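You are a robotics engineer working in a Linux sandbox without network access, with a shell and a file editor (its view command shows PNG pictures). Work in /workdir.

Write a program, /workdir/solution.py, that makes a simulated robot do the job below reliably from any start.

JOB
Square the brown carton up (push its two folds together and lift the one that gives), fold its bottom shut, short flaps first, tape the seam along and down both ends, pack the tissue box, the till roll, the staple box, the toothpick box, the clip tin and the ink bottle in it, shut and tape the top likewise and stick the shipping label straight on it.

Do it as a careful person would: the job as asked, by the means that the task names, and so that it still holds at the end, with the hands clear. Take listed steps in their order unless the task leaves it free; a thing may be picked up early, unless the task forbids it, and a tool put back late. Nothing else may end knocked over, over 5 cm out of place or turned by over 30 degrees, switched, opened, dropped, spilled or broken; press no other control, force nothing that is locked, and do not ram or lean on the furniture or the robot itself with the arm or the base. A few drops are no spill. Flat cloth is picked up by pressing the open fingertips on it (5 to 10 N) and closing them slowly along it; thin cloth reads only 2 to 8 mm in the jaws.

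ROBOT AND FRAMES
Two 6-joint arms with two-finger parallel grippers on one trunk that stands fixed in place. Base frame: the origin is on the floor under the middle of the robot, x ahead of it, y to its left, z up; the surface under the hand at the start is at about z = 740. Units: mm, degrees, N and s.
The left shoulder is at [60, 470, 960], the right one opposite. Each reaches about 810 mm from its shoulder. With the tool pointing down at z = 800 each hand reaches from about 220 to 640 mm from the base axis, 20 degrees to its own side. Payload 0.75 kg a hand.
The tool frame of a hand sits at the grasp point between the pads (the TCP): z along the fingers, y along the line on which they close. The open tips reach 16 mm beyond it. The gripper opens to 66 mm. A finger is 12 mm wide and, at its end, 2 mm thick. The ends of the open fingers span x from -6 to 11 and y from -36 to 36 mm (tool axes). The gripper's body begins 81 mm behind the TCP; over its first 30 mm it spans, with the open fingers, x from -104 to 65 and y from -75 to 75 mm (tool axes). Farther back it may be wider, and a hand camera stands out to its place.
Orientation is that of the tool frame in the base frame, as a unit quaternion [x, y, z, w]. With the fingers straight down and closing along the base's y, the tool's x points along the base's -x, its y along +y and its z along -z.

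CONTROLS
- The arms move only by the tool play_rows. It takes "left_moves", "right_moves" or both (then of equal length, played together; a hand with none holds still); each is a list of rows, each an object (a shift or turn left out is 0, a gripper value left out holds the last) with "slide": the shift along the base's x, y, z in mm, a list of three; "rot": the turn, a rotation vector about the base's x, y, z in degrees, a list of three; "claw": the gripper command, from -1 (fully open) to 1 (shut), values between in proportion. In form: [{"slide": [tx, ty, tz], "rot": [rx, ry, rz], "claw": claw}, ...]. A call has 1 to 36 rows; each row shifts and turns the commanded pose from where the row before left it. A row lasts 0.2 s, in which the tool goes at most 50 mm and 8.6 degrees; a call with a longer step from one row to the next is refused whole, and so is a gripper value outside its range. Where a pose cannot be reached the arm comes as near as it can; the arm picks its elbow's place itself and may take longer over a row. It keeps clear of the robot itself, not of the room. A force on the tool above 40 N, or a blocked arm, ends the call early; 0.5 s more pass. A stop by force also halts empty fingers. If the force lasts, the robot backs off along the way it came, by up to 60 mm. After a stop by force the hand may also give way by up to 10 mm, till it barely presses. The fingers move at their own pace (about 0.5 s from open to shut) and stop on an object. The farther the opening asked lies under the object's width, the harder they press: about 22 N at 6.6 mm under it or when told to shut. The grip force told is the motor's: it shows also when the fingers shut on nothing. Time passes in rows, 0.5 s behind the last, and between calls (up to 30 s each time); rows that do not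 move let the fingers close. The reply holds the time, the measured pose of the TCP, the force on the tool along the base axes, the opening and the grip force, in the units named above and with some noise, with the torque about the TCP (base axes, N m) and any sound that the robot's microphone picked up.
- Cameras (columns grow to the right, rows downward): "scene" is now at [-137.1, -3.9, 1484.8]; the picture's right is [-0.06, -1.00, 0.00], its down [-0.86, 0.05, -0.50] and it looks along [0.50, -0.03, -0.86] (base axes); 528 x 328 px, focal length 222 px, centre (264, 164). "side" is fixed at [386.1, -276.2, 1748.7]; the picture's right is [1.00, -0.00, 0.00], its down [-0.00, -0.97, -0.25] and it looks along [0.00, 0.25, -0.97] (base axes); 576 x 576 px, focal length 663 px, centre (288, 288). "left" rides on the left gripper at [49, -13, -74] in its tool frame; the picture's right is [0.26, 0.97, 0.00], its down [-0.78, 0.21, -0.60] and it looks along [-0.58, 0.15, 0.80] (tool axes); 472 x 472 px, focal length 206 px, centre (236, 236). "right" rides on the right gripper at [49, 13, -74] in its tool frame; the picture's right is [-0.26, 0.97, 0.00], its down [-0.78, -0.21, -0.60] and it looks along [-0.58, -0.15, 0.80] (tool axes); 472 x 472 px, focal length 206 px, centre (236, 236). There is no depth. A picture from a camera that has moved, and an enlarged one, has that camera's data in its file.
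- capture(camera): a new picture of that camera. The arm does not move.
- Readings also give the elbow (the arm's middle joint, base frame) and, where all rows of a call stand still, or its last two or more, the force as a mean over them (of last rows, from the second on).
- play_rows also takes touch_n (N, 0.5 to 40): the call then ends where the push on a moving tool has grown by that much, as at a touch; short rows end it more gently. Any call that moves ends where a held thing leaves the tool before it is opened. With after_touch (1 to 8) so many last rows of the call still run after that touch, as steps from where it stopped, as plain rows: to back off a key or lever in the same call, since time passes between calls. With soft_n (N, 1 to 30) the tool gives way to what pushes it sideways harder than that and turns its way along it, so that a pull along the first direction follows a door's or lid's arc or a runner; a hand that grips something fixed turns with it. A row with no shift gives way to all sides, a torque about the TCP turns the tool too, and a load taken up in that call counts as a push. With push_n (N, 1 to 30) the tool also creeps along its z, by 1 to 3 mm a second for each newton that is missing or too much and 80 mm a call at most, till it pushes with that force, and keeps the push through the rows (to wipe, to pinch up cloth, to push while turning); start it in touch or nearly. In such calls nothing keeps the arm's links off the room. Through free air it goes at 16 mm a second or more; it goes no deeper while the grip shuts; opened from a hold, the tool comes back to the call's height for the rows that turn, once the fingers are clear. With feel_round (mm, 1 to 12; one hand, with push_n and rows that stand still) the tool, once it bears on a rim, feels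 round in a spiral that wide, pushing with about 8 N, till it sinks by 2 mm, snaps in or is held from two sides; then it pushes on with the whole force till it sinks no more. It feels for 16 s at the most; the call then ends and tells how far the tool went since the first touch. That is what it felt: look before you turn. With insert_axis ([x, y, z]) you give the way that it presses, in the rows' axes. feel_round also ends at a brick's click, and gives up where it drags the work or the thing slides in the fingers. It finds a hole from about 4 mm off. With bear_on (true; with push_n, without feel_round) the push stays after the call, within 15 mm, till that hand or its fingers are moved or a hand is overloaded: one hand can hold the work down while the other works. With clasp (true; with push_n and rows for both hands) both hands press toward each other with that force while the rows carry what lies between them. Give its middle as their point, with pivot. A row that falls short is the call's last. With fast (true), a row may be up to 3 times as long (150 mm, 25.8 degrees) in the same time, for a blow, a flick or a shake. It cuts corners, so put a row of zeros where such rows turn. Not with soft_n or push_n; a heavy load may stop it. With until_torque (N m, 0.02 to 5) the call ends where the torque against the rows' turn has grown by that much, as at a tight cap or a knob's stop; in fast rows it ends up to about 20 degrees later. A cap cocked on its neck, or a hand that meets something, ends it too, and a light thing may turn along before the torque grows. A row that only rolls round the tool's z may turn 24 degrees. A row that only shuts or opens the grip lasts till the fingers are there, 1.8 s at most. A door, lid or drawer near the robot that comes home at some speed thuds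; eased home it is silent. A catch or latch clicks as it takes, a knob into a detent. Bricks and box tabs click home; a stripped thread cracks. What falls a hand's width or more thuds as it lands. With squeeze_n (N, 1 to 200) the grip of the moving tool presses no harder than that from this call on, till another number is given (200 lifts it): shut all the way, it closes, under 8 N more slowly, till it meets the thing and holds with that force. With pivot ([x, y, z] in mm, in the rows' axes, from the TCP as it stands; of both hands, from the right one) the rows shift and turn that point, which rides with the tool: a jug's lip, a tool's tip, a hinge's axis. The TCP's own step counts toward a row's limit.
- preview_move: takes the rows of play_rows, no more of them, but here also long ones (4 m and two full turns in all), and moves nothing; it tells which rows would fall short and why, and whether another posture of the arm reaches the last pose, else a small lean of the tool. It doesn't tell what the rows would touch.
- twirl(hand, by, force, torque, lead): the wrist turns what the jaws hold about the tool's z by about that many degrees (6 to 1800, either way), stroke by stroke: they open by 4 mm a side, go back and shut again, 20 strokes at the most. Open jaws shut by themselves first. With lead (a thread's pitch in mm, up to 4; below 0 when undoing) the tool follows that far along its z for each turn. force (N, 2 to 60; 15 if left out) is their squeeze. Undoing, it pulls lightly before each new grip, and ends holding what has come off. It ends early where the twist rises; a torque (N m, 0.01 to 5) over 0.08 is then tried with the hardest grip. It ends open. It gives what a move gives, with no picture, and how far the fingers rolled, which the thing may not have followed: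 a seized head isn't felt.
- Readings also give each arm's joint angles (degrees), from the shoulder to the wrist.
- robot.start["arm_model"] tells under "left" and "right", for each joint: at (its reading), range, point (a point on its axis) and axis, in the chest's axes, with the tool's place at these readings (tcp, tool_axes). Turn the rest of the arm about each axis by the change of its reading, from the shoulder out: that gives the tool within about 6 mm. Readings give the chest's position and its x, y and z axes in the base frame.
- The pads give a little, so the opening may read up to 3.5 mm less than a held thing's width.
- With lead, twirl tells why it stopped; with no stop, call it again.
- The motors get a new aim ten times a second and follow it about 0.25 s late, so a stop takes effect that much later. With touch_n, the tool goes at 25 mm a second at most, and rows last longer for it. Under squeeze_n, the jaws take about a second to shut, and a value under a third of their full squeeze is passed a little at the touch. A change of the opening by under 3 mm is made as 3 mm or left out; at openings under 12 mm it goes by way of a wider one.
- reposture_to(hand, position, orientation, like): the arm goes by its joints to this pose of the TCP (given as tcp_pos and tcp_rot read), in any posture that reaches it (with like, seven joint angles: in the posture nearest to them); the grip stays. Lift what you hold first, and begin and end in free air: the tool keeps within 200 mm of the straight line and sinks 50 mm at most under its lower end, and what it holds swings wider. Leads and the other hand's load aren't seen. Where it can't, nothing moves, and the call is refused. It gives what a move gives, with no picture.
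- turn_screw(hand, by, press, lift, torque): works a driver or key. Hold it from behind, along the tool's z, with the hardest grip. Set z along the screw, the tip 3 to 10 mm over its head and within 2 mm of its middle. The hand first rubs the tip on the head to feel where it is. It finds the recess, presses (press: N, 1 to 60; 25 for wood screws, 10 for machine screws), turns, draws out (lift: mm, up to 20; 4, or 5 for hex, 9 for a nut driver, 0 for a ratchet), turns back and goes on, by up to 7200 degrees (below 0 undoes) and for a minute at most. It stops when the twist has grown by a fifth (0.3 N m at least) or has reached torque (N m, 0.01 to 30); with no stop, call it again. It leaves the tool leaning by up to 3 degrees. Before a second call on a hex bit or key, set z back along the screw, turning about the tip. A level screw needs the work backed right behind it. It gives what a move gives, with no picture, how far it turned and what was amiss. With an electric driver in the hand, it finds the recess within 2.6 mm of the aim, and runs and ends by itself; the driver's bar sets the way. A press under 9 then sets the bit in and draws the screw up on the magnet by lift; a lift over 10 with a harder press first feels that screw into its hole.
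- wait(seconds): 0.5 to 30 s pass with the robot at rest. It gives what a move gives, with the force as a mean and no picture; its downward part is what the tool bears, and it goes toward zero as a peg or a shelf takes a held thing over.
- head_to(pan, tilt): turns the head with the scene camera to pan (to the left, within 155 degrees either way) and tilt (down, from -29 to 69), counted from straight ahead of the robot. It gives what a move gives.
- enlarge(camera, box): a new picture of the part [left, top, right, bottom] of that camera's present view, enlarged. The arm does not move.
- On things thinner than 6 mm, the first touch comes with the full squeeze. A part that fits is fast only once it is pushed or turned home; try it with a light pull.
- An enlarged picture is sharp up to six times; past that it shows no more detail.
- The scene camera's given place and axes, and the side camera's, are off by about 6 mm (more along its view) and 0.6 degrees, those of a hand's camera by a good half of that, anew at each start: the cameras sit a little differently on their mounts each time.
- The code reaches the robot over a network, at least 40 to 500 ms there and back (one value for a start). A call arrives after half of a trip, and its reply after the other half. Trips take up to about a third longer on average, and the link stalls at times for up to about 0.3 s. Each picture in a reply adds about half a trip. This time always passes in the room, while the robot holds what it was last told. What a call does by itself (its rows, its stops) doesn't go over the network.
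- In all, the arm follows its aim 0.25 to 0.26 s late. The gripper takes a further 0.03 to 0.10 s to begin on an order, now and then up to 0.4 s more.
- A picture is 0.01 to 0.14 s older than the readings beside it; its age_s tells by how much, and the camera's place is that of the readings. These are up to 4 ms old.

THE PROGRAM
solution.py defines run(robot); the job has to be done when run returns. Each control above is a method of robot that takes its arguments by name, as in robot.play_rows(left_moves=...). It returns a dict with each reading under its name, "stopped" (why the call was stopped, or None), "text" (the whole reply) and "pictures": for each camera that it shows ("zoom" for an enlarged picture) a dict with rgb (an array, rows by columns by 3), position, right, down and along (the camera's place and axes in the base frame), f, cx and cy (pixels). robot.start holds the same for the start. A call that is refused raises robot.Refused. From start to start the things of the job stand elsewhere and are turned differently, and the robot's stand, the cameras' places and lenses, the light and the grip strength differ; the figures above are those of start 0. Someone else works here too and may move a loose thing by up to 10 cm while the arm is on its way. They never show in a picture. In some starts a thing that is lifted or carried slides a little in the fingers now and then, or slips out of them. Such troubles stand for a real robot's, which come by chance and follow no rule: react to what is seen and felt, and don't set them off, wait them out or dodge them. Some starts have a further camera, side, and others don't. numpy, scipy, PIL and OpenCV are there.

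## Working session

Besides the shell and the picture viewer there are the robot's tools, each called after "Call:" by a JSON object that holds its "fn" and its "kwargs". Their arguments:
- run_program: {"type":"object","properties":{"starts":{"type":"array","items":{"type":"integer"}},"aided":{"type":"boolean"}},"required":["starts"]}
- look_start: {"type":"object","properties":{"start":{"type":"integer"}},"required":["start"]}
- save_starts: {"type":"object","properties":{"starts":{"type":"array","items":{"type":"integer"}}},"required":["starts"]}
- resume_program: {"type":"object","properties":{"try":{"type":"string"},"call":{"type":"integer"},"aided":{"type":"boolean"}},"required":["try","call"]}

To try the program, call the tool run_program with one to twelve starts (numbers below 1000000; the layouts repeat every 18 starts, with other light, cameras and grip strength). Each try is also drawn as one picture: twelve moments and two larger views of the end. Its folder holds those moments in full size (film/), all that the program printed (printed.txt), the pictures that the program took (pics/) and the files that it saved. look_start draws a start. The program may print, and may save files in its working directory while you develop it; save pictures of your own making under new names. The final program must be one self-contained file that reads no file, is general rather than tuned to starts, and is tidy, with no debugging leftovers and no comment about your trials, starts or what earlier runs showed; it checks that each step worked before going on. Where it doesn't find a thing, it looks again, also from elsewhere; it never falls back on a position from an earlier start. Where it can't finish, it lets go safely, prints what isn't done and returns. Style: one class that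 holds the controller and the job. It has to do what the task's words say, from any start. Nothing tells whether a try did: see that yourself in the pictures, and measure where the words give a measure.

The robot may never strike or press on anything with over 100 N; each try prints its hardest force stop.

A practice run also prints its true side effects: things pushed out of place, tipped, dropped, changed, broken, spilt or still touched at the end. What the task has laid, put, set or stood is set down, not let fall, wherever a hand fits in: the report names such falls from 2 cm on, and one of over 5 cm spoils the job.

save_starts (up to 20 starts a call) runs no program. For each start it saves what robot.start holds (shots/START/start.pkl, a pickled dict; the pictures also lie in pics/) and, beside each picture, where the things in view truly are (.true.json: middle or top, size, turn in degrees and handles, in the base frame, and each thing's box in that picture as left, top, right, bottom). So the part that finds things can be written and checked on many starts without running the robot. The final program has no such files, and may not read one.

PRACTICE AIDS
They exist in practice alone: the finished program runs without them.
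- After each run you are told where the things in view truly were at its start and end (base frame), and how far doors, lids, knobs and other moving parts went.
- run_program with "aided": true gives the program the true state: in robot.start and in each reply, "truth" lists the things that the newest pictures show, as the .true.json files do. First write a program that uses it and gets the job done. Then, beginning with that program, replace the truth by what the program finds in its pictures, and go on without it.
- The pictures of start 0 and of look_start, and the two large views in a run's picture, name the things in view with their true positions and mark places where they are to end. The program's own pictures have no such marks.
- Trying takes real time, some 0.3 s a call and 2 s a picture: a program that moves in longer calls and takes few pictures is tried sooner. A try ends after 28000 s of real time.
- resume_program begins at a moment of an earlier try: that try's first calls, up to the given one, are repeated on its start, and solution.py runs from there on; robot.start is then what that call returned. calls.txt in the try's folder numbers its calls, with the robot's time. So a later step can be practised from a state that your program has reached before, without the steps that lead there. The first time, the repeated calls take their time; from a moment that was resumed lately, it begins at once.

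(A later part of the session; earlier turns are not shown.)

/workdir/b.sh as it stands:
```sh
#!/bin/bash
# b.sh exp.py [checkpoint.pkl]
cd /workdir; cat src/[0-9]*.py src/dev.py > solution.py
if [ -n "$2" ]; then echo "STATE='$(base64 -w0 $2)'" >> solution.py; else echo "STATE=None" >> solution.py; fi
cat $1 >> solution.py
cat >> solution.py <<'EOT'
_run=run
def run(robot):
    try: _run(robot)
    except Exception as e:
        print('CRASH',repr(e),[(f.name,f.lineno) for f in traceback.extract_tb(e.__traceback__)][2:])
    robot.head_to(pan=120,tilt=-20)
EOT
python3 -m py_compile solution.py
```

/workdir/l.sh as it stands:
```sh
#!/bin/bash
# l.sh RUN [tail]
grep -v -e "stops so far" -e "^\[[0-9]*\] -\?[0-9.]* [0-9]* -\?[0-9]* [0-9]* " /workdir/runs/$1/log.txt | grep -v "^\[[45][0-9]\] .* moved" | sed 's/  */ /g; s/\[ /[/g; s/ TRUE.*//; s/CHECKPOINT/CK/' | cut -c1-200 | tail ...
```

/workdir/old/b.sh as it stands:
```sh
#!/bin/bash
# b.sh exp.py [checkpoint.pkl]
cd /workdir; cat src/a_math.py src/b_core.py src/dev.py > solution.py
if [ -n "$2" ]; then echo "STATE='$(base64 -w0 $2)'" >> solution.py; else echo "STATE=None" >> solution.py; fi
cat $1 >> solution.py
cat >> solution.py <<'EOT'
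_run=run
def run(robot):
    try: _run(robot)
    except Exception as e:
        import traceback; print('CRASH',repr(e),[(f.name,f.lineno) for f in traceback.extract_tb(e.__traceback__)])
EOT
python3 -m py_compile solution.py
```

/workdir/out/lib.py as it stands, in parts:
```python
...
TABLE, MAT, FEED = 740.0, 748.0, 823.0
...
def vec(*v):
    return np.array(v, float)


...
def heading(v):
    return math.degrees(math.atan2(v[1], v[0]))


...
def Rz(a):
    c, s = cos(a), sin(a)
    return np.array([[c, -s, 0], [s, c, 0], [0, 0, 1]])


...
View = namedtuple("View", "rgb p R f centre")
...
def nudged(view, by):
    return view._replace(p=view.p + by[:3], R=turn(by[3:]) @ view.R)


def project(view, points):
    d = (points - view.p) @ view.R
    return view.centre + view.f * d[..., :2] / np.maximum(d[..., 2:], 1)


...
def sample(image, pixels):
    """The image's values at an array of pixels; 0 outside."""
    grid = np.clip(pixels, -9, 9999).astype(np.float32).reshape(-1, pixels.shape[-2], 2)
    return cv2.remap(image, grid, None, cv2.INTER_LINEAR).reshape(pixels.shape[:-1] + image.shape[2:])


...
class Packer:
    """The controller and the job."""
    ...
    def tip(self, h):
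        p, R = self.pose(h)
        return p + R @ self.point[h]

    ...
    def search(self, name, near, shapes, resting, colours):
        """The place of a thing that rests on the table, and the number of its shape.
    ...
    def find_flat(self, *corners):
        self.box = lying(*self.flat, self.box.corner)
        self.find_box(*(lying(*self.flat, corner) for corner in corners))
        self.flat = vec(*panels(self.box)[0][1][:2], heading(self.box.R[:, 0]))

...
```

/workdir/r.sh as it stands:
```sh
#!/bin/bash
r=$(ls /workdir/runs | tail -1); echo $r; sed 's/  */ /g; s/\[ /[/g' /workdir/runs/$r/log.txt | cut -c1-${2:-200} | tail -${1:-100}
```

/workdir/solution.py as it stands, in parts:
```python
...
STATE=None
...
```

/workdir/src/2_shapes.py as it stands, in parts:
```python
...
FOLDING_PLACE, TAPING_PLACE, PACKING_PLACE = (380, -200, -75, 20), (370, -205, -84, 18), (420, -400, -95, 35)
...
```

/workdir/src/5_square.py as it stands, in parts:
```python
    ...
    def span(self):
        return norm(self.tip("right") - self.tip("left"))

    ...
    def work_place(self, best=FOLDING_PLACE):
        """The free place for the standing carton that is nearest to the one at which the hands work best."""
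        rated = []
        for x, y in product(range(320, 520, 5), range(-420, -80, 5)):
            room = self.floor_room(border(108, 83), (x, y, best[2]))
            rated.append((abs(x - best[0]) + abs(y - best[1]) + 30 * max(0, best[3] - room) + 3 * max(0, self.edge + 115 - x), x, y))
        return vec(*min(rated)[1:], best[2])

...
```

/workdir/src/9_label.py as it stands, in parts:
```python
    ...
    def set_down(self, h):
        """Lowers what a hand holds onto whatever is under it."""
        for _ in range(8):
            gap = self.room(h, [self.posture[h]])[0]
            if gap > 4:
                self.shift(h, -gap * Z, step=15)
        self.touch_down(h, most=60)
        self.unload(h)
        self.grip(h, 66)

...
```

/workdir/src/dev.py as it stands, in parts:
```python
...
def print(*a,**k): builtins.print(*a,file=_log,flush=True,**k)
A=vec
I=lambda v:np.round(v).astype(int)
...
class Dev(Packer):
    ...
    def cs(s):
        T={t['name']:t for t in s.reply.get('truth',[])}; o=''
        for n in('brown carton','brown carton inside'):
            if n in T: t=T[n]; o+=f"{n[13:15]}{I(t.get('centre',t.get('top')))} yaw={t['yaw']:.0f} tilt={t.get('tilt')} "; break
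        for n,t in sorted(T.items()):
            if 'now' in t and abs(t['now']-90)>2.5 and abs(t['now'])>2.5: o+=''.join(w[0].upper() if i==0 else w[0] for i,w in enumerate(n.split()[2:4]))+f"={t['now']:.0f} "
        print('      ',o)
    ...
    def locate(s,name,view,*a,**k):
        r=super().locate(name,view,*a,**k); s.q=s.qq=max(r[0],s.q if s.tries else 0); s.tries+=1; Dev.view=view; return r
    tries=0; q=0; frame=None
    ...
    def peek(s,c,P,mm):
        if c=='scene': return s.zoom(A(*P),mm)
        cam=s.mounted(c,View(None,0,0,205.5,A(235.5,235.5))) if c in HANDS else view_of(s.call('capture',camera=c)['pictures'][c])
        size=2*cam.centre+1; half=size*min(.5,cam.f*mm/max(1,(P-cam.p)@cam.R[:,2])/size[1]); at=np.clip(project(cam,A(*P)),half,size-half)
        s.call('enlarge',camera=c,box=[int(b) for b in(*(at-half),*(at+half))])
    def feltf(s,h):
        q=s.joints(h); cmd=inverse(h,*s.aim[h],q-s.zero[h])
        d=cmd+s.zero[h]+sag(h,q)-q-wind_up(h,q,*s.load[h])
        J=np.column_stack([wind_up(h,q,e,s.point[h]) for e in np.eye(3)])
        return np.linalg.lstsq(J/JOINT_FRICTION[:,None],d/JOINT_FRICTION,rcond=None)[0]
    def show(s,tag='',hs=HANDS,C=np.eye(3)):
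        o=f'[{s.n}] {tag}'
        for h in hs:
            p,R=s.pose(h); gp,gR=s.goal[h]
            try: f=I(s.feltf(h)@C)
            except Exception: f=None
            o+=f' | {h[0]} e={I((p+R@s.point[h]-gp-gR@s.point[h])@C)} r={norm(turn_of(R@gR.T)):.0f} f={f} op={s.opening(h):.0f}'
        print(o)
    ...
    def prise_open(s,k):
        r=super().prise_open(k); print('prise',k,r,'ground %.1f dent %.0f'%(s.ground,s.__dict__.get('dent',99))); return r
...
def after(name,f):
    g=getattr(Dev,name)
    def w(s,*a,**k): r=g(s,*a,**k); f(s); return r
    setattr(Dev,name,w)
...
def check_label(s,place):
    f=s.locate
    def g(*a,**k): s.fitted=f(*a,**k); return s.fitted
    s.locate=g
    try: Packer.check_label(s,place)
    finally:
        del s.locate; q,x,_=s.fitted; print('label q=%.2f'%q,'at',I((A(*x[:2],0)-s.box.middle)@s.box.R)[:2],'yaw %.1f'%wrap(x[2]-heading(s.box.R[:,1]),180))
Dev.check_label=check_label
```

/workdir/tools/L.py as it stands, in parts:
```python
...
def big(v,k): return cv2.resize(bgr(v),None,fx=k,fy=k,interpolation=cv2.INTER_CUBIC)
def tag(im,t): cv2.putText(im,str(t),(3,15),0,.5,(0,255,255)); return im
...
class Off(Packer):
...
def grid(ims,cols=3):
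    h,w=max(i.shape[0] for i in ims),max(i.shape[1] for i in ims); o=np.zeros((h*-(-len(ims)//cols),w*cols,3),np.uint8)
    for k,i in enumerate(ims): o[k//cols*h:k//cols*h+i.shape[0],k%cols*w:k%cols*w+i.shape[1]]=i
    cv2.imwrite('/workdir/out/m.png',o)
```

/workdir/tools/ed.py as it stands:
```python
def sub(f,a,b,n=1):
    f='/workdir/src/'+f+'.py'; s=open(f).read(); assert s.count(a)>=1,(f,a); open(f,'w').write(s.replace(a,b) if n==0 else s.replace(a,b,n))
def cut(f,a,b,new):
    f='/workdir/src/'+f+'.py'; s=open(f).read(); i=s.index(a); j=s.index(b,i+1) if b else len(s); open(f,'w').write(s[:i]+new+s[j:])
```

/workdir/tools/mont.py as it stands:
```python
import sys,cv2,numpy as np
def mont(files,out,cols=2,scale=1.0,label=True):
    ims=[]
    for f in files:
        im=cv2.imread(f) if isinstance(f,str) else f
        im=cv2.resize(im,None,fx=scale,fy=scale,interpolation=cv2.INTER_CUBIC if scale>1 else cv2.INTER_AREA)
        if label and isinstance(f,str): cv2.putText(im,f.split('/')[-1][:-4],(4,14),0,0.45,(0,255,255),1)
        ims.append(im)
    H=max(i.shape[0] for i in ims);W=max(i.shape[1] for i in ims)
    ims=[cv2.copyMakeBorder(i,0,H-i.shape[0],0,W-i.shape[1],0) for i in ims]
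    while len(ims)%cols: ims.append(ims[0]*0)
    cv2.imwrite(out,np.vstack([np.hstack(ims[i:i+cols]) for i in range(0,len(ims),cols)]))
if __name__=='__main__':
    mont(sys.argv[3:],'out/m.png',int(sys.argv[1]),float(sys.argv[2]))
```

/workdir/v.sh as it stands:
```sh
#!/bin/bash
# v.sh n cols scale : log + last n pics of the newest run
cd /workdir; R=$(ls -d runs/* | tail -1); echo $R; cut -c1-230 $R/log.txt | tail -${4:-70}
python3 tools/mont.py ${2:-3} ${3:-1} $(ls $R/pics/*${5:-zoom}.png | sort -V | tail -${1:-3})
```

View /workdir/runs/132_start75/film.png

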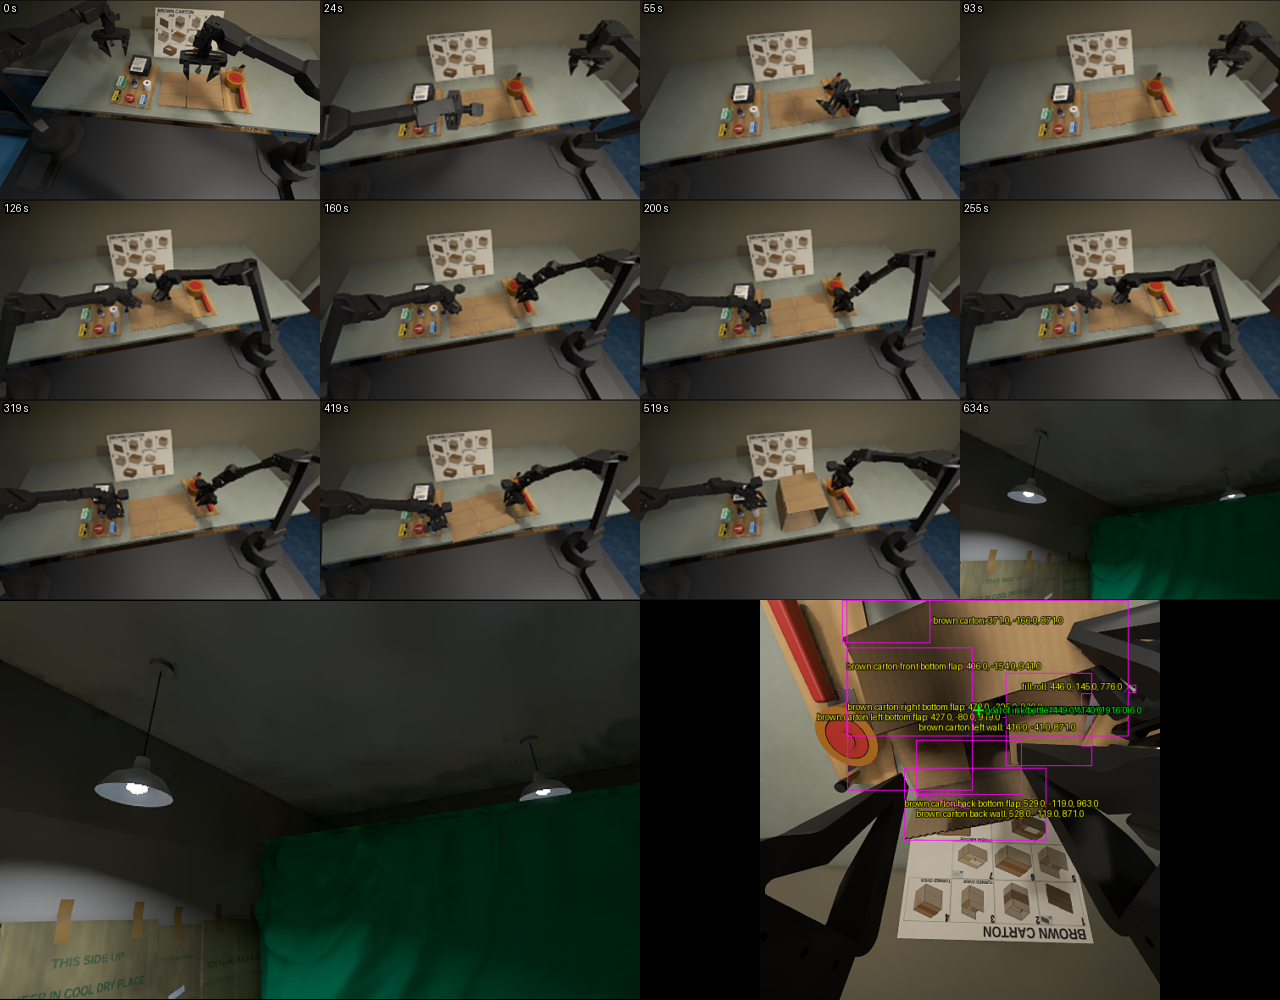

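```bash
cd /workdir && python3 - <<'EOF'
exec(open('tools/L.py').read())
for r in ('132_start75','131_start57','127_start57'):
    fs=sorted(glob.glob(f'runs/{r}/v_*_box.pkl'))
    s=Off(fs[0])
    print(r,'edge',s.edge,'gun',s.gun,'label',s.label,'flat',s.flat)
    for k,v in s.things.items():
        if 'board' in k or k=='sheet': print('  ',k,[(round(heading(b[0][:,0])),b[1],b[2]) for b in v])
    for P in (FOLDING_PLACE,TAPING_PLACE,PACKING_PLACE): print('  ',s.work_place(P))
EOF
./l.sh 132_start82 200 | head -40; cat tools/lay.py; cat dry.sh
```

```text
132_start75 edge 338.0 gun [ 491.3 -376.4   -2.6] label [558.  205.7 -94.8] flat [459.9 -36.  -90.6]
   sheet [(0, array([ 782., -110.,  940.]), array([100., 300., 200.]))]
   gun board [(-3, array([ 494.2, -380.8,  744. ]), array([165.,  75.,   4.]))]
   goods board [(-95, array([480. , 213.2, 744. ]), array([115., 170.,   4.]))]
   [ 455. -155.  -75.]
   [ 455. -165.  -84.]
   [ 455. -155.  -95.]
131_start57 edge 258.0 gun [ 491.9 -372.9   -2.3] label [554.7 210.6 -94.5] flat [457.8 -32.1 -90.2]
   sheet [(0, array([ 790., -122.,  940.]), array([100., 300., 200.]))]
   gun board [(-2, array([ 495.4, -377. ,  744. ]), array([165.,  75.,   4.]))]
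   goods board [(-95, array([477. , 217.6, 744. ]), array([115., 170.,   4.]))]
   [ 380. -150.  -75.]
   [ 370. -165.  -84.]
   [ 420. -150.  -95.]
127_start57 edge 258.0 gun [ 492.3 -374.4   -2.2] label [554.8 209.4 -94.5] flat [ 387.1 -104.   -89.2]
   sheet [(0, array([ 790., -122.,  940.]), array([100., 300., 200.]))]
   gun board [(-2, array([ 495.7, -378.2,  744. ]), array([165.,  75.,   4.]))]
   goods board [(-95, array([477.1, 216.1, 744. ]), array([115., 170.,   4.]))]
   [ 380. -150.  -75.]
   [ 375. -165.  -84.]
   [ 420. -150.  -95.]
views 21 flat [482.3 -133.8 -101.8]
CK 66 square_up t=86
[77] box L [510 -191 -81 2 0 0 0 0] q=0.65 off [-3 -9 -11 0] err [1 -7 -1 0 0 0 0 0] dz -1
[86] box L [514 -187 -78 2 0 0 0 0] q=0.66 off [1 -2 -8 1] err [2 -5 0 0 0 0 0 0] dz 0
[95] box L [503 -178 -69 2 0 0 0 0] q=0.66 off [-7 5 2 1] err [1 -6 0 0 0 0 0 0] dz 0
[118] box L [495 -151 -69 43 0 0 0 0] q=0.57x2 off [-9 26 0 40] err [2 -6 -1 1 0 0 0 0] dz 0
prise 0.5 True ground 3.8 dent 7
[128] th=135 span=150 | l e=[0 0 2] r=0 f=[4 0 -1] op=24 | r e=[1 0 1] r=0 f=[-1 -2 2] op=24
[139] box L [462 -161 -79 1 0 0 0 0] q=0.63x8 off [-55 33 -11 -77] err [5 -6 -1 -4 0 0 0 0] dz -6
[148] box L [510 -181 -69 2 0 0 0 0] q=0.65 off [-4 5 2 0] err [1 -6 0 0 0 0 0 0] dz 0
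 [165] STOP stopped in row 4 (left hand): the force on the tool passed its limit at 40 N (the readings are from after the 
[165] RESYNC left [0.2 0.3 -0.3 0.4 -0.3 0.3]
[165] RESYNC right [0.5 0.1 -0.1 -2.7 0.2 0.1]
[169] box L [503 -157 -69 43 0 0 0 0] q=0.56x2 off [-6 24 0 40] err [4 -6 -1 -1 0 0 0 0] dz -1
prise 2 True ground 4.0 dent 7
[179] th=135 span=151 | l e=[0 0 -1] r=0 f=[14 2 -3] op=24 | r e=[2 0 1] r=0 f=[-2 1 0] op=25
[190] box L [506 -194 -67 80 0 0 0 0] q=0.62x4 off [4 6 2 2] err [1 -6 0 0 0 0 0 0] dz -0
 [195] STOP stopped in row 3 (right hand): the held thing left the tool; the commanded pose is now the measured one
[195] RESYNC right [-0.1 -0.3 0.1 0.2 0.6 -0.4]
[197] release | r e=[2 -4 5] r=1 f=[-3 -1 -2] op=3
[202] box U [382 -189 -75 70 0 0 1 1] q=0.64x2 off [2 11 0 -11] err [3 -5 -1 0 0 0 0 0] dz -1
CK 202 shut t=354
[209] release | r e=[-2 -1 -2] r=0 f=[-3 -4 2] op=3
[214] box U [386 -202 -71 86 0 1 0 23] q=0.59 off [6 -2 4 -4] err [2 -5 0 0 0 0 -1 1] dz -1
[222] release | r e=[-1 1 -2] r=0 f=[0 0 -1] op=3
[227] box U [376 -195 -72 87 -1 24 2 22] q=0.60 off [-4 5 3 -3] err [4 -5 0 0 -1 1 1 0] dz -1
[247] box U [371 -198 -77 88 63 87 17 88] q=0.59x6 off [-5 -7 -6 0] err [5 -5 0 0 0 0 0 -1] dz -4
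[249] box U [360 -202 -83 89 64 86 38 86] q=0.57x6 off [-11 -4 -6 1] err [4 -4 -1 1 1 -1 1 -3] dz -1
[251] box U [359 -201 -83 89 61 87 65 85] q=0.57x6 off [-1 1 0 0] err [3 -3 0 0 -1 87 1 -4] dz -1
[251] release | l e=[-4 -3 -2] r=1 f=[6 -1 -5] op=4
[260] box U [360 -200 -85 89 45 89 45 86] q=0.65x16 off [2 1 -2 0] err [3 -5 -1 0 2 1 1 -1] dz -1
CK 260 tape t=463
[278] grip right 21.8 22.3
[281] grasp at [288 173 -69] lean 1 a=-16 pin [-11 -3 2] wag [0 0] q=0.59
[283] grasp at [289 174 -71] lean 1 a=-22 pin [-13 -2 1] wag [0 0] q=0.61
[285] grasp at [321 64 -93] lean -1 a=-21 pin [-14 -2 2] wag [0 1] q=0.66
[289] grasp at [140 11 77] lean 20 a=-22 pin [-16 -2 2] wag [0 1] q=0.67
[293] grasp at [-138 8 74] lean 29 a=-22 pin [-17 0 2] wag [0 0] q=0.66
[298] grasp at [-137 2 -46] lean 7 a=-21 pin [-17 -1 2] wag [0 1] q=0.67
[324] -120.5 -2 -7 8 3 0 at [-120 5 -4] lean 8 a=-19 pin [-20 0 2] wag [2 -7] q=0.68
exec(open('/workdir/tools/L.py').read())
import re,zlib
EDGE=[234,266,230,256,324,240,254,284,270,240,238,276,268,288,242,258,304,256]
def truth(n):
    K={}
    for f in sorted(glob.glob(f'/workdir/shots/{n}/pics/*.true.json')):
        d=json.load(open(f)); K|={t['name']:t for t in (d if isinstance(d,list) else d.get('things',d.get('truth')))}
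    for f in sorted(glob.glob('/workdir/runs/*/d_*_gun.pkl')):
        if int(f.split('start')[1].split('/')[0])%18==n: return K|pickle.load(open(f,'rb'))['known']
    return K
HAVE=list(range(18))
class Dry(Packer):
    def __init__(s,n):
        class R: start=pickle.load(open(f'/workdir/shots/{n}/start.pkl','rb'))
        s.dry=False; super().__init__(R); s.dry=True; s.known=K=truth(n); s.jaw={h:66 for h in HANDS}; s.log=[]; s.no=n
        for h in HANDS: s.posture[h]=PARK.copy(); s.goal[h]=s.forward(h,PARK)
        for f in sorted(glob.glob('/workdir/runs/1*/log.txt'))[::-1]:
            m=re.search(r'CHECKPOINT (\d+) square_up',open(f).read())
            if m and int(f.split('start')[1].split('/')[0])%18==n:
                d=pickle.loads(zlib.decompress(open(f.replace('log.txt',f'ck_{m[1]}.pkl'),'rb').read()))
                for k in 'things flat edge gun gun_home label goods'.split(): setattr(s,k,d[k])
                s.box=lying(*s.flat); return
        t=K.get('brown carton inside'); s.flat=A(*(t['top']+Rz(t['yaw'])[:,1]*45)[:2],t['yaw']) if t else A(*K['brown carton']['centre'][:2],K['brown carton']['yaw']); s.edge=EDGE[n]; s.box=lying(*s.flat)
        m=A(*s.flat[:2],0)+Rz(s.flat[2])[:,0]*80; s.things['sheet']=[standing(m[0]+330,m[1],0,(200,600,400))]
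        at=lambda n:A(*K[n]['centre'][:2],K[n]['yaw'])
        s.gun=s.gun_home=at('red tape gun'); s.label=at('shipping label'); s.find_gun(); s.find_label()
        for a,b in(('gun board','tape gun board'),('goods board',)*2):
            if b in K: t=K[b]; s.things[a]=[(Rz(t['yaw']),A(*t['centre']),A(*t['size'])/2)]
        for g in GOODS: s.goods[g]=at(g); s.find_good(g)
    def seek(s,name,near,*a): return A(*near[:3],0)
    def look_closer(s,*a): return np.zeros(4)
    def find_held_label(s,*a): return 0,0
    def see(s,c): return View(np.zeros((9,9,3),np.float32),A(0,0,0),np.eye(3),9,A(4,4))
    def zoom(s,*a): return s.see(0)
    def dump(s,*a,**k): pass
    def joints(s,h): return s.posture[h] if s.dry else super().joints(h)
    def opening(s,h): return s.jaw[h]
    def play(s,postures,jaws=None,hold=0,**o):
        s.jaw.update({h:o or s.width for h,o in (jaws or {}).items()})
        for k in range(len(next(iter(postures.values())))):
            for h in postures: s.posture[h]=postures[h][k]
            s.log.append((dict(s.posture),dict(s.jaw),{h:s.balls(h) for h in HANDS}))
        for h in postures: s.goal[h]=s.forward(h,s.posture[h])
    def slide_flat(s,p): f=s.flat; super().slide_flat(p); s.note+=f' slide{np.round(s.flat-f).astype(int)}'
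    def span(s): return max(super().span(),371) if s.tip('right')[2]<760 else super().span()
    note=''; width=2
    def report(s,tag='',skip=('carton','tape gun','table',*GOODS)):
        o=f'{s.no:2d} {tag}'
        for h in HANDS:
            qs=[l[0][h] for l in s.log]; k=int(np.argmin([min(margin(q),q[2]-24,abs(q[4])) for q in qs])); q=qs[k]
            B=[l[2][h] for l in s.log]
            c=min((gaps(np.vstack([x[16:] for x in B]),bs).min(),nm[:7]) for nm,bs in s.things.items() if nm not in skip)
            o+=f' | {h[0]} sl {min(margin(q),q[2]-24,abs(q[4])):3.0f} cl {c[0]:3.0f} {c[1]:7s}'
        d=[apart(*(l[2][h] for h in HANDS)) for l in s.log]
        print(' '.join(o.split()),f'arms {min(d):.0f}',s.note); s.log=[]; s.note=''
    def find_box(s,*a,**k): s.things['carton']=panels(s.box)
    def find_grasp(s): pass
    def bare_length(s):
        import io,contextlib
        with contextlib.redirect_stdout(io.StringIO()): super().bare_length()
        return 0
    def carry(s,h,n,*a,**k):
        s.width=s.forms[n].width
        try: r=super().carry(h,n,*a,**k); y=s.goods[n][1]
        finally: s.width=2
        s.note+=f" {h[0] if y<300 else chr(65)}:{n[:3]}"; return r
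    def draw_near(s,n):
        super().draw_near(n); s.note+=f' SW:{n[:3]}'; p=s.tip('left'); d=unit((A(*s.goods[n][:2],0)-p)*(1,1,0)); s.note_good(n,A(*(p-9*d)[:2],*s.goods[n][2:]))
    def bottom(s): s.box=upright(*s.work_place(),76); s.find_box()
    def packing(s): s.box=Box(A(*s.work_place(PACKING_PLACE)[:2],792.25),Rz(-95),90,(0,0,0,0),(90,)*4); s.find_box()
    def top(s,f=0):
        for n in GOODS: s.things.pop(n,0)
        s.box=Box(A(*s.work_place()[:2],792.25),Rz(-95),90,(f,)*4,(90,)*4); s.find_box(); s.note=f'{s.box.middle[:2]}'
    def take_gun(s,a): s.width=22; r=super().take_gun(a); s.width=2; return r
    def plan_label(s):
        r=super().plan_label(); s.note+=f" skew {wrap(heading(r[0][1][1][:,2])-s.label[2]-90):.0f} dir {heading(r[3][:,1]):.0f} v {(r[2]-s.box.middle)@s.box.R[:,1]:.0f}"; return r
def resumed(run,ck):
    b=Dry(int(run.split('start')[1])%18); f=f'/workdir/runs/{run}/{ck}.pkl'
    d=pickle.loads(zlib.decompress(load(f)['state'] if ck[0]=='v' else open(f,'rb').read()))
    b.__dict__.update({k:v for k,v in d.items() if k!='known'}); b.box=Box(*b.box); b.forms={k:Good(*v) for k,v in b.forms.items()}; return b
def why(b,h,q,opening):
    B=b.balls(h,q,opening); return sorted((round(gaps(B,bs).min()),n,int(gaps(B,bs).argmin())) for n,bs in b.things.items())[:4]
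Dry.note_tape=lambda *a:0
#!/bin/bash
cd /workdir; export OMP_NUM_THREADS=1
python3 tools/t3.py 0,2,4,6,8,10,12,14,16 "$@" > /tmp/o0 2>&1 & python3 tools/t3.py 1,3,5,7,9,11,13,15,17 "$@" > /tmp/o1 2>&1; wait; cat /tmp/o0 /tmp/o1 | sort -s -n -k1,1
```

```bash
cd /workdir && sed -n '/^def table_edge/,$p' src/2_sight.py; python3 - <<'EOF'
exec(open('tools/L.py').read())
import re
R={}
for f in sorted(glob.glob('runs/1*/log.txt')):
    m=re.search(r'CHECKPOINT (\d+) square_up',open(f).read())
    if m:
        n=int(f.split('start')[1].split('/')[0]); d=pickle.loads(zlib.decompress(open(f.replace('log.txt',f'ck_{m[1]}.pkl'),'rb').read()))
        R.setdefault(n%18,{})[n]=int(d['edge'])
for k in sorted(R): print(k,R[k])
EOF
ls runs/132_start75/pics | head -5; ls shots | wc -l
```

```text
def table_edge(view, y):
    """How far ahead the table's top begins, or comes into view, at some y."""
    ahead, steps = np.arange(180, 400, 2.0), []
    for slant in range(-10, 11):
        line = vec(0, y, TABLE) + np.outer(np.arange(-350, 350, 5), Rz(slant)[:, 1])
        near, far = (np.log(20 + sample(view.rgb, project(view, line + X * (ahead[:, None, None] + d))).mean(2)) for d in (-4, 4))
        steps.append(np.percentile(far - near, 35, axis=1))
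    step = np.max(steps, 0)
    return ahead[(step == maximum_filter1d(step, 5)) & (step >= min(0.12, step.max()))].max()
0 {36: 218, 54: 218, 72: 218}
1 {19: 264, 37: 266, 55: 266, 73: 266}
2 {38: 220, 56: 220, 74: 222}
3 {39: 258, 57: 258, 75: 338}
4 {58: 326, 76: 326}
5 {41: 236, 59: 236, 77: 236}
6 {42: 248, 60: 250, 78: 248}
7 {43: 278, 61: 278, 79: 280}
8 {44: 270, 62: 270, 80: 270}
9 {45: 242, 63: 236, 81: 242}
10 {28: 236, 46: 236, 64: 236, 82: 234}
11 {47: 276, 65: 274, 83: 276}
12 {12: 272, 48: 272, 66: 272}
13 {67: 286, 85: 290}
14 {14: 228, 50: 226, 68: 228}
15 {15: 244, 51: 246, 69: 242}
16 {52: 304, 70: 302}
17 {17: 252, 53: 252, 71: 252}
000_left.json
000_left.png
000_right.json
000_right.png
000_scene.json
18
```

```bash
cd /workdir && ls runs/132_start75/pics | sed -n 5,14p; python3 - <<'EOF'
exec(open('tools/L.py').read())
import re
from PIL import Image
def steps_(view,y,f):
    ahead, steps = np.arange(180, 400, 2.0), []
    for slant in range(-10, 11):
        line = vec(0, y, TABLE) + np.outer(np.arange(-350, 350, 5), Rz(slant)[:, 1])
        near, far = (np.log(20 + f(sample(view.rgb, project(view, line + X * (ahead[:, None, None] + d))))) for d in (-4, 4))
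        steps.append(np.percentile(far - near, 35, axis=1))
    step = np.max(steps, 0)
    k=(step == maximum_filter1d(step, 5)) & (step >= .05)
    return ' '.join(f'{a:.0f}:{s:.2f}' for a,s in zip(ahead[k],step[k]))
R={}
for f in sorted(glob.glob('runs/1*/log.txt')):
    m=re.search(r'CHECKPOINT (\d+) square_up',open(f).read())
    if m:
        n=int(f.split('start')[1].split('/')[0]); d=pickle.loads(zlib.decompress(open(f.replace('log.txt',f'ck_{m[1]}.pkl'),'rb').read()))
        ps=sorted(glob.glob(f.replace('log.txt','pics/00[1-3]_scene.png')))
        if not ps: continue
        v=View(np.asarray(Image.open(ps[0]).convert('RGB'),np.float32)*d['gains']['scene'].astype(np.float32),*d['wide'][1:]); v=nudged(v,d['mount']['scene'])
        R[(n%18,n)]=(steps_(v,-170,lambda a:a.mean(2)),steps_(v,-170,lambda a:a.min(2)))
for k in sorted(R): print(k,R[k][1] if R[k][0].count(':')==R[k][1].count(':')==1 else R[k])
EOF
```

```text
000_scene.json
000_scene.png
000_side.json
000_side.png
003_scene.json
003_scene.png
004_zoom.json
004_zoom.png
007_left.json
007_left.png
(0, 72) 218:0.56
(1, 37) ('250:0.14 266:0.70', '228:0.06 248:0.22 266:0.71')
(1, 73) ('232:0.08 258:0.26 266:0.54', '228:0.06 252:0.19 266:0.53')
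(2, 74) 222:0.71
(3, 75) ('228:0.10 252:0.44 258:0.55 338:0.18', '244:0.48 258:0.56 338:0.12')
(5, 41) 236:1.01
(5, 77) 236:0.79
(6, 42) ('236:0.39 242:0.50 250:0.59', '236:0.58 250:0.59')
(6, 60) ('244:0.54 250:0.64 336:0.05', '238:0.54 250:0.65')
(6, 78) ('236:0.46 242:0.48 250:0.63', '236:0.61 242:0.48 250:0.61')
(7, 43) ('232:0.05 254:0.08 278:0.86', '242:0.06 254:0.13 278:0.90')
(7, 61) ('232:0.05 256:0.14 266:0.14 280:0.64', '256:0.18 266:0.26 280:0.66')
(7, 79) ('232:0.05 256:0.14 280:0.67', '256:0.17 266:0.29 280:0.71')
(8, 44) ('228:0.07 262:0.30 270:0.66', '256:0.34 262:0.33 270:0.68')
(8, 62) ('256:0.27 262:0.29 270:0.73', '256:0.30 262:0.36 270:0.73')
(8, 80) ('262:0.27 270:0.64', '256:0.39 270:0.66')
(10, 28) 238:0.77
(10, 46) 240:0.46
(10, 64) 236:0.52
(10, 82) 236:0.59
(11, 47) ('260:0.14 276:0.67', '260:0.28 276:0.69')
(11, 83) ('238:0.05 258:0.13 276:0.53', '258:0.21 276:0.54')
(12, 66) ('242:0.08 272:0.67', '240:0.07 260:0.20 274:0.68')
(13, 85) ('262:0.10 274:0.37 288:0.75', '262:0.13 274:0.52 288:0.79')
(14, 14) 230:0.74
(15, 15) ('236:0.64 244:0.72', '236:0.67 244:0.73')
(16, 52) ('238:0.24 248:0.06 276:0.11 288:0.12 304:0.66', '236:0.22 244:0.06 276:0.16 288:0.24 304:0.67')
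(17, 17) ('226:0.05 252:0.73', '252:0.74')
```

```bash
cd /workdir && python3 - <<'EOF'
exec(open('/workdir/tools/ed.py').read())
sub('2_sight','(step >= min(0.12, step.max()))','(step >= step.max() - 0.4 * abs(step.max()))')
sub('dev','''    f=s.locate
    def g(*a,**k): s.fitted=f(*a,**k); return s.fitted
    s.locate=g
    try: Packer.check_label(s,place)
    finally:
        del s.locate; q,x,_=s.fitted;''','''    try: Packer.check_label(s,place)
    finally:
        q,x,_=Dev.fitted;''')
sub('dev','s.tries+=1; Dev.view=view; return r','s.tries+=1; Dev.view=view; Dev.fitted=r; return r')
EOF
sed -i 's/^Dry.note_tape.*//' tools/lay.py
cat ck.sh; python3 - <<'EOF'
exec(open('/workdir/tools/L.py').read())
ims=[]
for n in (143,195,227,253,287,332):
    fs=[f for f in glob.glob('/workdir/runs/132_start75/v_*_box.pkl') if abs(int(f.split('v_')[1][:4])-n)<2]
    s=Off(sorted(fs)[0]); ims.append(tag(big(s.view,1),n)); print(n,s.tip('left'),s.tip('right'),s.flat)
grid(ims,3)
EOF
```

```text
#!/bin/bash
python3 -c "
import pickle
open('/workdir/out/ck.pkl','wb').write(pickle.load(open('/workdir/runs/$1.pkl','rb'))['state'])"
143 [369.2  57.5 744.7] [ 374.4 -248.5  852.3] [400.8 -33.8 -90.6]
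195 [379.5  75.3 744.9] [ 370.2 -243.2  850.4] [398.6 -26.7 -91.1]
227 [379.   68.9 744.8] [ 372.7 -243.5  853.6] [400.6 -30.3 -90.9]
253 [369.7  63.2 744.7] [ 372.7 -244.6  851.5] [400.5 -29.2 -90.9]
287 [357.5  69.1 744.9] [ 383.  -230.9  852.4] [398.8 -17.3 -87.6]
332 [372.5  87.4 744.6] [ 379.6 -240.9  849.2] [395.3 -17.9 -88.3]
```

View /workdir/out/m.png

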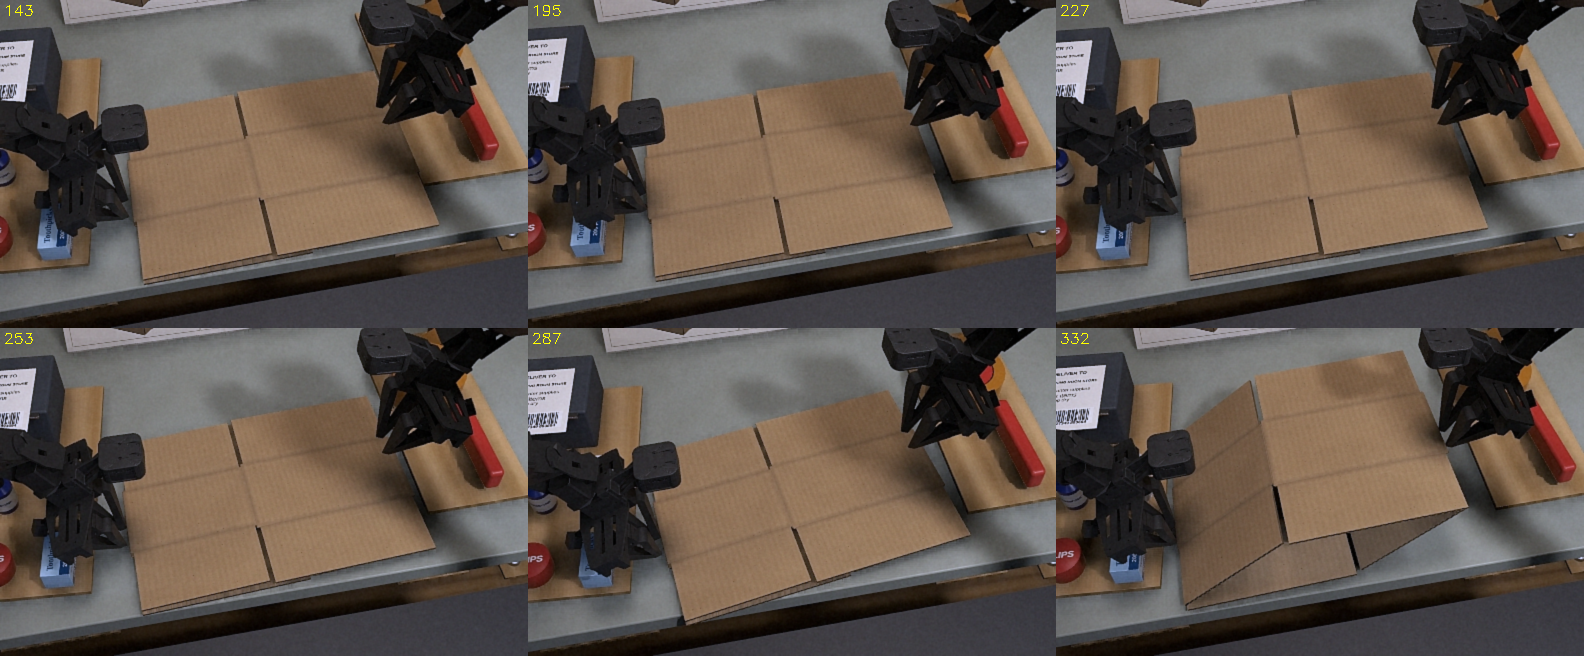

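```bash
cd /workdir && ls runs/132_start75 | grep v_0[12] | tr '\n' ' '; ./ck.sh 132_start75/v_0198_box; cat > e.py <<'EOF'
def run(robot):
    b=Dev(robot,STATE)
    b.find_flat(2,20,50)
    C=Rz(b.flat[2])
    def look(s):
        o=A(*s.flat[:2],TABLE)
        s.show(f"L{(s.tip('left')-o)@C} R{(s.tip('right')-o)@C} span {s.span():.0f}",C=C)
        if s.push['right'].any():
            s.peek('scene',s.tip('right'),40); s.cs()
    after('stay',look); after('squeeze',look); after('touch_down',look)
    b.prise_open(3)
EOF
./b.sh e.py out/ck.pkl
```

```text
v_0101_box.pkl v_0104_box.pkl v_0110_box.pkl v_0113_box.pkl v_0119_box.pkl v_0122_box.pkl v_0143_box.pkl v_0146_box.pkl v_0149_box.pkl v_0155_box.pkl v_0158_box.pkl v_0164_box.pkl v_0167_box.pkl v_0173_box.pkl v_0176_box.pkl v_0195_box.pkl v_0198_box.pkl v_0201_box.pkl v_0207_box.pkl v_0210_box.pkl v_0227_box.pkl v_0230_box.pkl v_0233_box.pkl v_0253_box.pkl v_0256_box.pkl v_0259_box.pkl v_0265_box.pkl v_0268_box.pkl v_0287_box.pkl v_0290_box.pkl v_0293_box.pkl v_0299_box.pkl 
```

Call:
{"fn": "resume_program", "kwargs": {"try": "132_start75", "call": 197, "aided": true}}

```text
start 75: the program ran to its end; ended at 332 s after 32 calls; force stops 0; side effects: none; picture: runs/133_start75/film.png
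truly, at the start (base frame, mm): brown carton middle [462.0, -32.0, 742.0], turned -90.0 degrees; tissue box middle [451.0, 301.0, 768.0], turned -5.0 degrees; brown carton inside top [417.0, -31.0, 823.0], turned -90.0 degrees; till roll middle [438.0, 145.0, 776.0], turned -95.0 degrees; staple box middle [354.0, 308.0, 761.0], turned -5.0 degrees; toothpick box middle [341.0, 153.0, 763.0], turned -5.0 degrees; clip tin middle [348.0, 231.0, 762.0], turned -95.0 degrees; ink bottle middle [444.0, 223.0, 779.0], turned -95.0 degrees; shipping label middle [559.0, 213.0, 823.0], turned -95.0 degrees; goods board middle [479.0, 220.0, 744.0], turned -95.0 degrees; label feeder middle [585.0, 211.0, 785.0], turned -95.0 degrees; brown carton front bottom flap middle [370.0, -31.0, 742.0], turned to 0.0 degrees (shut 90.0, open 0.0); brown carton left bottom flap middle [374.0, -6.0, 748.0], turned to 0.0 degrees (shut 90.0, open 0.0); brown carton back bottom flap middle [370.0, -191.0, 751.0], turned to 0.0 degrees (shut 90.0, open 0.0); brown carton left wall middle [462.0, -6.0, 748.0], turned to 2.0 degrees (shut 90.0, open 0.0); brown carton back wall middle [462.0, -191.0, 751.0], turned to 178.0 degrees (shut 90.0, open 0.0)
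truly, at the end (base frame, mm): brown carton middle [391.0, -39.0, 742.0], turned -85.0 degrees; tissue box middle [451.0, 300.0, 768.0], turned -5.0 degrees; brown carton inside top [347.0, -44.0, 823.0], turned -85.0 degrees; till roll middle [446.0, 145.0, 776.0], turned -102.0 degrees; staple box middle [354.0, 308.0, 761.0], turned -5.0 degrees; toothpick box middle [342.0, 153.0, 763.0], turned -5.0 degrees; clip tin middle [348.0, 231.0, 762.0], turned -95.0 degrees; ink bottle middle [445.0, 223.0, 779.0], turned -95.0 degrees; shipping label middle [559.0, 213.0, 823.0], turned -95.0 degrees; brown carton right wall middle [409.0, -224.0, 745.0], turned to 2.0 degrees (shut 90.0, open 0.0); brown carton right bottom flap middle [322.0, -232.0, 745.0], turned to 0.0 degrees (shut 90.0, open 0.0); brown carton back wall middle [407.0, -199.0, 751.0], turned to 178.0 degrees (shut 90.0, open 0.0); brown carton left wall middle [389.0, -14.0, 748.0], turned to 2.0 degrees (shut 90.0, open 0.0); brown carton back bottom flap middle [316.0, -207.0, 751.0], turned to 0.0 degrees (shut 90.0, open 0.0); brown carton left top flap middle [476.0, -6.0, 748.0], turned to 0.0 degrees (shut 90.0, open 0.0); tape gun board middle [500.0, -386.0, 744.0], turned -89.0 degrees
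truly, parts that move: brown carton front bottom flap turns from 90 (shut) to 0 (open) degrees: 0 at the start, 0 to 0.1 on the way, 0.1 at the end; brown carton left bottom flap turns from 90 (shut) to 0 (open) degrees: 0 at the start, 0 to 0 on the way, 0 at the end; brown carton back bottom flap turns from 90 (shut) to 0 (open) degrees: 0 at the start, 0 to 0 on the way, 0 at the end; brown carton left wall turns from 90 (shut) to 0 (open) degrees: 2 at the start, 2 to 2 on the way, 2 at the end; brown carton back wall turns from 90 (shut) to 0 (open) degrees: 178 at the start, 178 to 178 on the way, 178 at the end; brown carton left top flap turns from 90 (shut) to 0 (open) degrees: 0 at the start, 0 to 0 on the way, 0 at the end; brown carton front top flap turns from 90 (shut) to 0 (open) degrees: 0 at the start, 0 to 0 on the way, 0 at the end; brown carton back top flap turns from 90 (shut) to 0 (open) degrees: 0 at the start, 0 to 0 on the way, 0 at the end
```

```bash
cd /workdir && ./r.sh 40 220; ./v.sh 8 4 0.7 >/dev/null
```

```text
133_start75
[208] L[-111.4 -18.8 4.6] R[270. -20.7 6.7] span 381 | l e=[0 1 0] r=0 f=[4 3 -3] op=24 | r e=[-1 -1 0] r=1 f=[1 0 -4] op=25
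[214] L[-110.7 -19.8 4.7] R[250.4 -21.1 11.1] span 361 | l e=[0 0 0] r=0 f=[5 1 -6] op=24 | r e=[-5 -1 1] r=1 f=[1 -4 3] op=24
 [401 -10 743] yaw=-90 tilt=0 Bw=178 
[216] L[-105.2 -19.7 4.7] R[254.9 -21.2 11.7] span 360 | l e=[1 0 0] r=1 f=[11 1 -10] op=24 | r e=[-5 -1 2] r=1 f=[-6 -2 -1] op=24
 [401 -10 743] yaw=-90 tilt=0 Bw=178 
[218] L[-96. -25.8 4.8] R[227.6 -31.1 28. ] span 325 | l e=[9 -6 0] r=1 f=[9 1 -10] op=24 | r e=[-26 -11 5] r=3 f=[3 -4 6] op=24
 [395 -26 743] yaw=-86 tilt=0 Bw=178 
[220] L[-87. -34.4 5. ] R[226.5 -30. 52.1] span 317 | l e=[18 -14 0] r=1 f=[2 -1 -1] op=24 | r e=[-24 -10 4] r=2 f=[5 -5 9] op=24
 [394 -28 743] yaw=-86 tilt=0 Bw=178 
[222] L[-87. -34.7 5. ] R[230.3 -25.9 80.5] span 326 | l e=[18 -15 0] r=2 f=[-2 0 1] op=24 | r e=[-11 -6 2] r=1 f=[3 -5 5] op=24
 [394 -28 743] yaw=-86 tilt=0 Bw=178 
[224] L[-89. -33.2 5. ] R[215.5 -24.1 110.8] span 323 | l e=[16 -13 0] r=1 f=[-3 1 3] op=24 | r e=[-6 -4 0] r=1 f=[5 -6 7] op=24
 [394 -28 742] yaw=-86 tilt=0 Bw=178 
[226] box L [398 -112 -86 2 0 0 0 0] q=0.69x2 off [1 -8 5 0] err [-2 -4 0 0 0 0 0 0] dz -0
prise 3 False ground 1.1 dent 10
```

View /workdir/out/m.png

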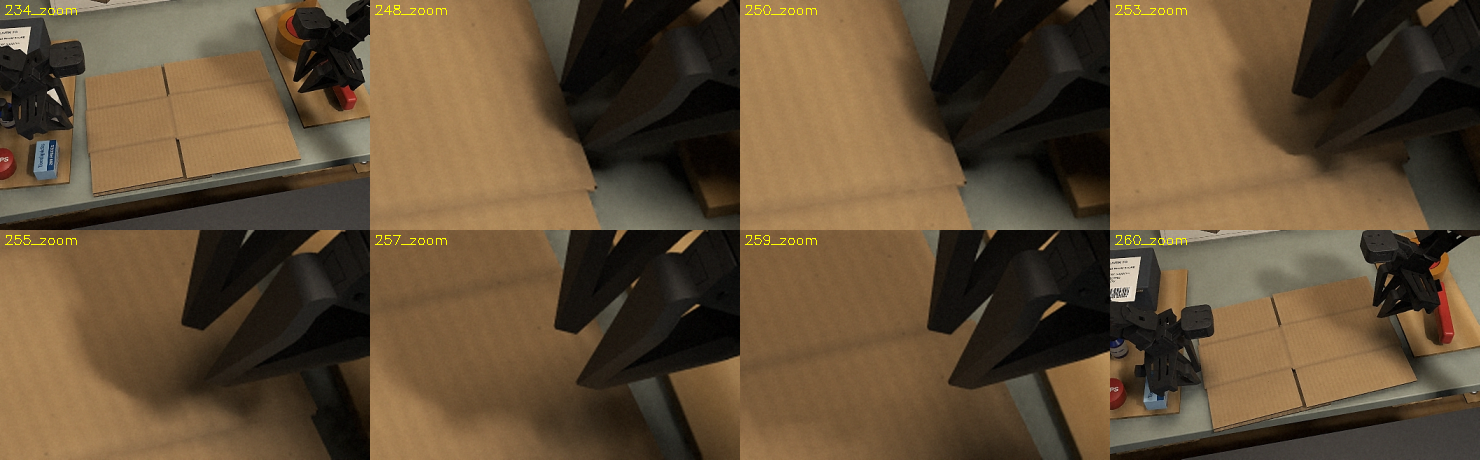

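```bash
cd /workdir && for f in runs/1[0-3]*/log.txt; do o=$(grep "^prise" $f | sed 's/prise //; s/ground/g/; s/dent/d/; s/True/T/; s/False/F/' | tr '\n' ';'); [ -n "$o" ] && s=$(echo $f | sed 's/.*start//; s/\/.*//') && echo "$(echo $f | cut -d/ -f2 | cut -c1-3) $s L$((s%18)) $o"; done | grep -e F -e "^13" | cut -c1-200; cat runs/1[0-3]*/log.txt | grep -c "^prise 0.5 True"
```

```text
104 43 L7 0.5 F g 2.9;2 T g 3.2;
104 44 L8 0.5 F g 2.2;2 T g 2.4;
110 50 L14 0.5 F g 3.1;2 T g 3.1;
113 68 L14 0.5 F g 5.3;2 T g 2.9;
130 57 L3 0.5 T g 1.3;
131 52 L16 0.5 T g 4.4 d 10;
131 57 L3 0.5 T g 2.2 d 10;
131 70 L16 0.5 T g 4.1 d 10;
132 73 L1 0.5 T g 2.3 d 8;
132 74 L2 0.5 T g 2.9 d 10;
132 75 L3 0.5 F g 19.0 d 99;2 F g 1.1 d 10;0 F g 1.0 d 10;3 F g 1.1 d 10;1 F g 1.2 d 10;2 F g 3.0 d 10;0 T g 1.2 d 10;
132 76 L4 0.5 T g 6.0 d 8;
132 77 L5 0.5 T g 3.1 d 9;
132 78 L6 0.5 T g 4.2 d 7;
132 79 L7 0.5 T g 3.0 d 8;
132 80 L8 0.5 T g 2.3 d 10;
132 81 L9 0.5 T g 4.4 d 9;
132 82 L10 0.5 T g 3.8 d 7;2 T g 4.0 d 7;
133 75 L3 3 F g 1.1 d 10;
52
```

```bash
cd /workdir && cat > e.py <<'EOF'
def run(robot):
    b=Dev(robot,STATE); b.edge=258
    def look(s):
        C=Rz(s.flat[2]); o=A(*s.flat[:2],TABLE); s.peek('scene',s.tip('right'),25)
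        T={t['name'][13:]:t for t in s.reply['truth']}
        print(f"L{I((s.tip('left')-o)@C)} R{(s.tip('right')-o)@C} span {s.span():.1f} fl {I(s.feltf('left')@C)} fr {I(s.feltf('right')@C)}",[(T[k]['now'],T[k]['centre'][2]) for k in ('back wall',) if k in T])
    f=Dev.squeeze
    def sq(s,place,*a):
        if a[0]==7:
            look(s)
            for c in (2,2.7,3.5,4.5,5.5,7): f(s,place,c,*a[1:]); look(s)
    Dev.squeeze=sq
    for hi in (0,1):
        b.find_flat(2,20,50)
        b.prise_open(hi)
EOF
./b.sh e.py out/ck.pkl
```

```text
(no output)
```

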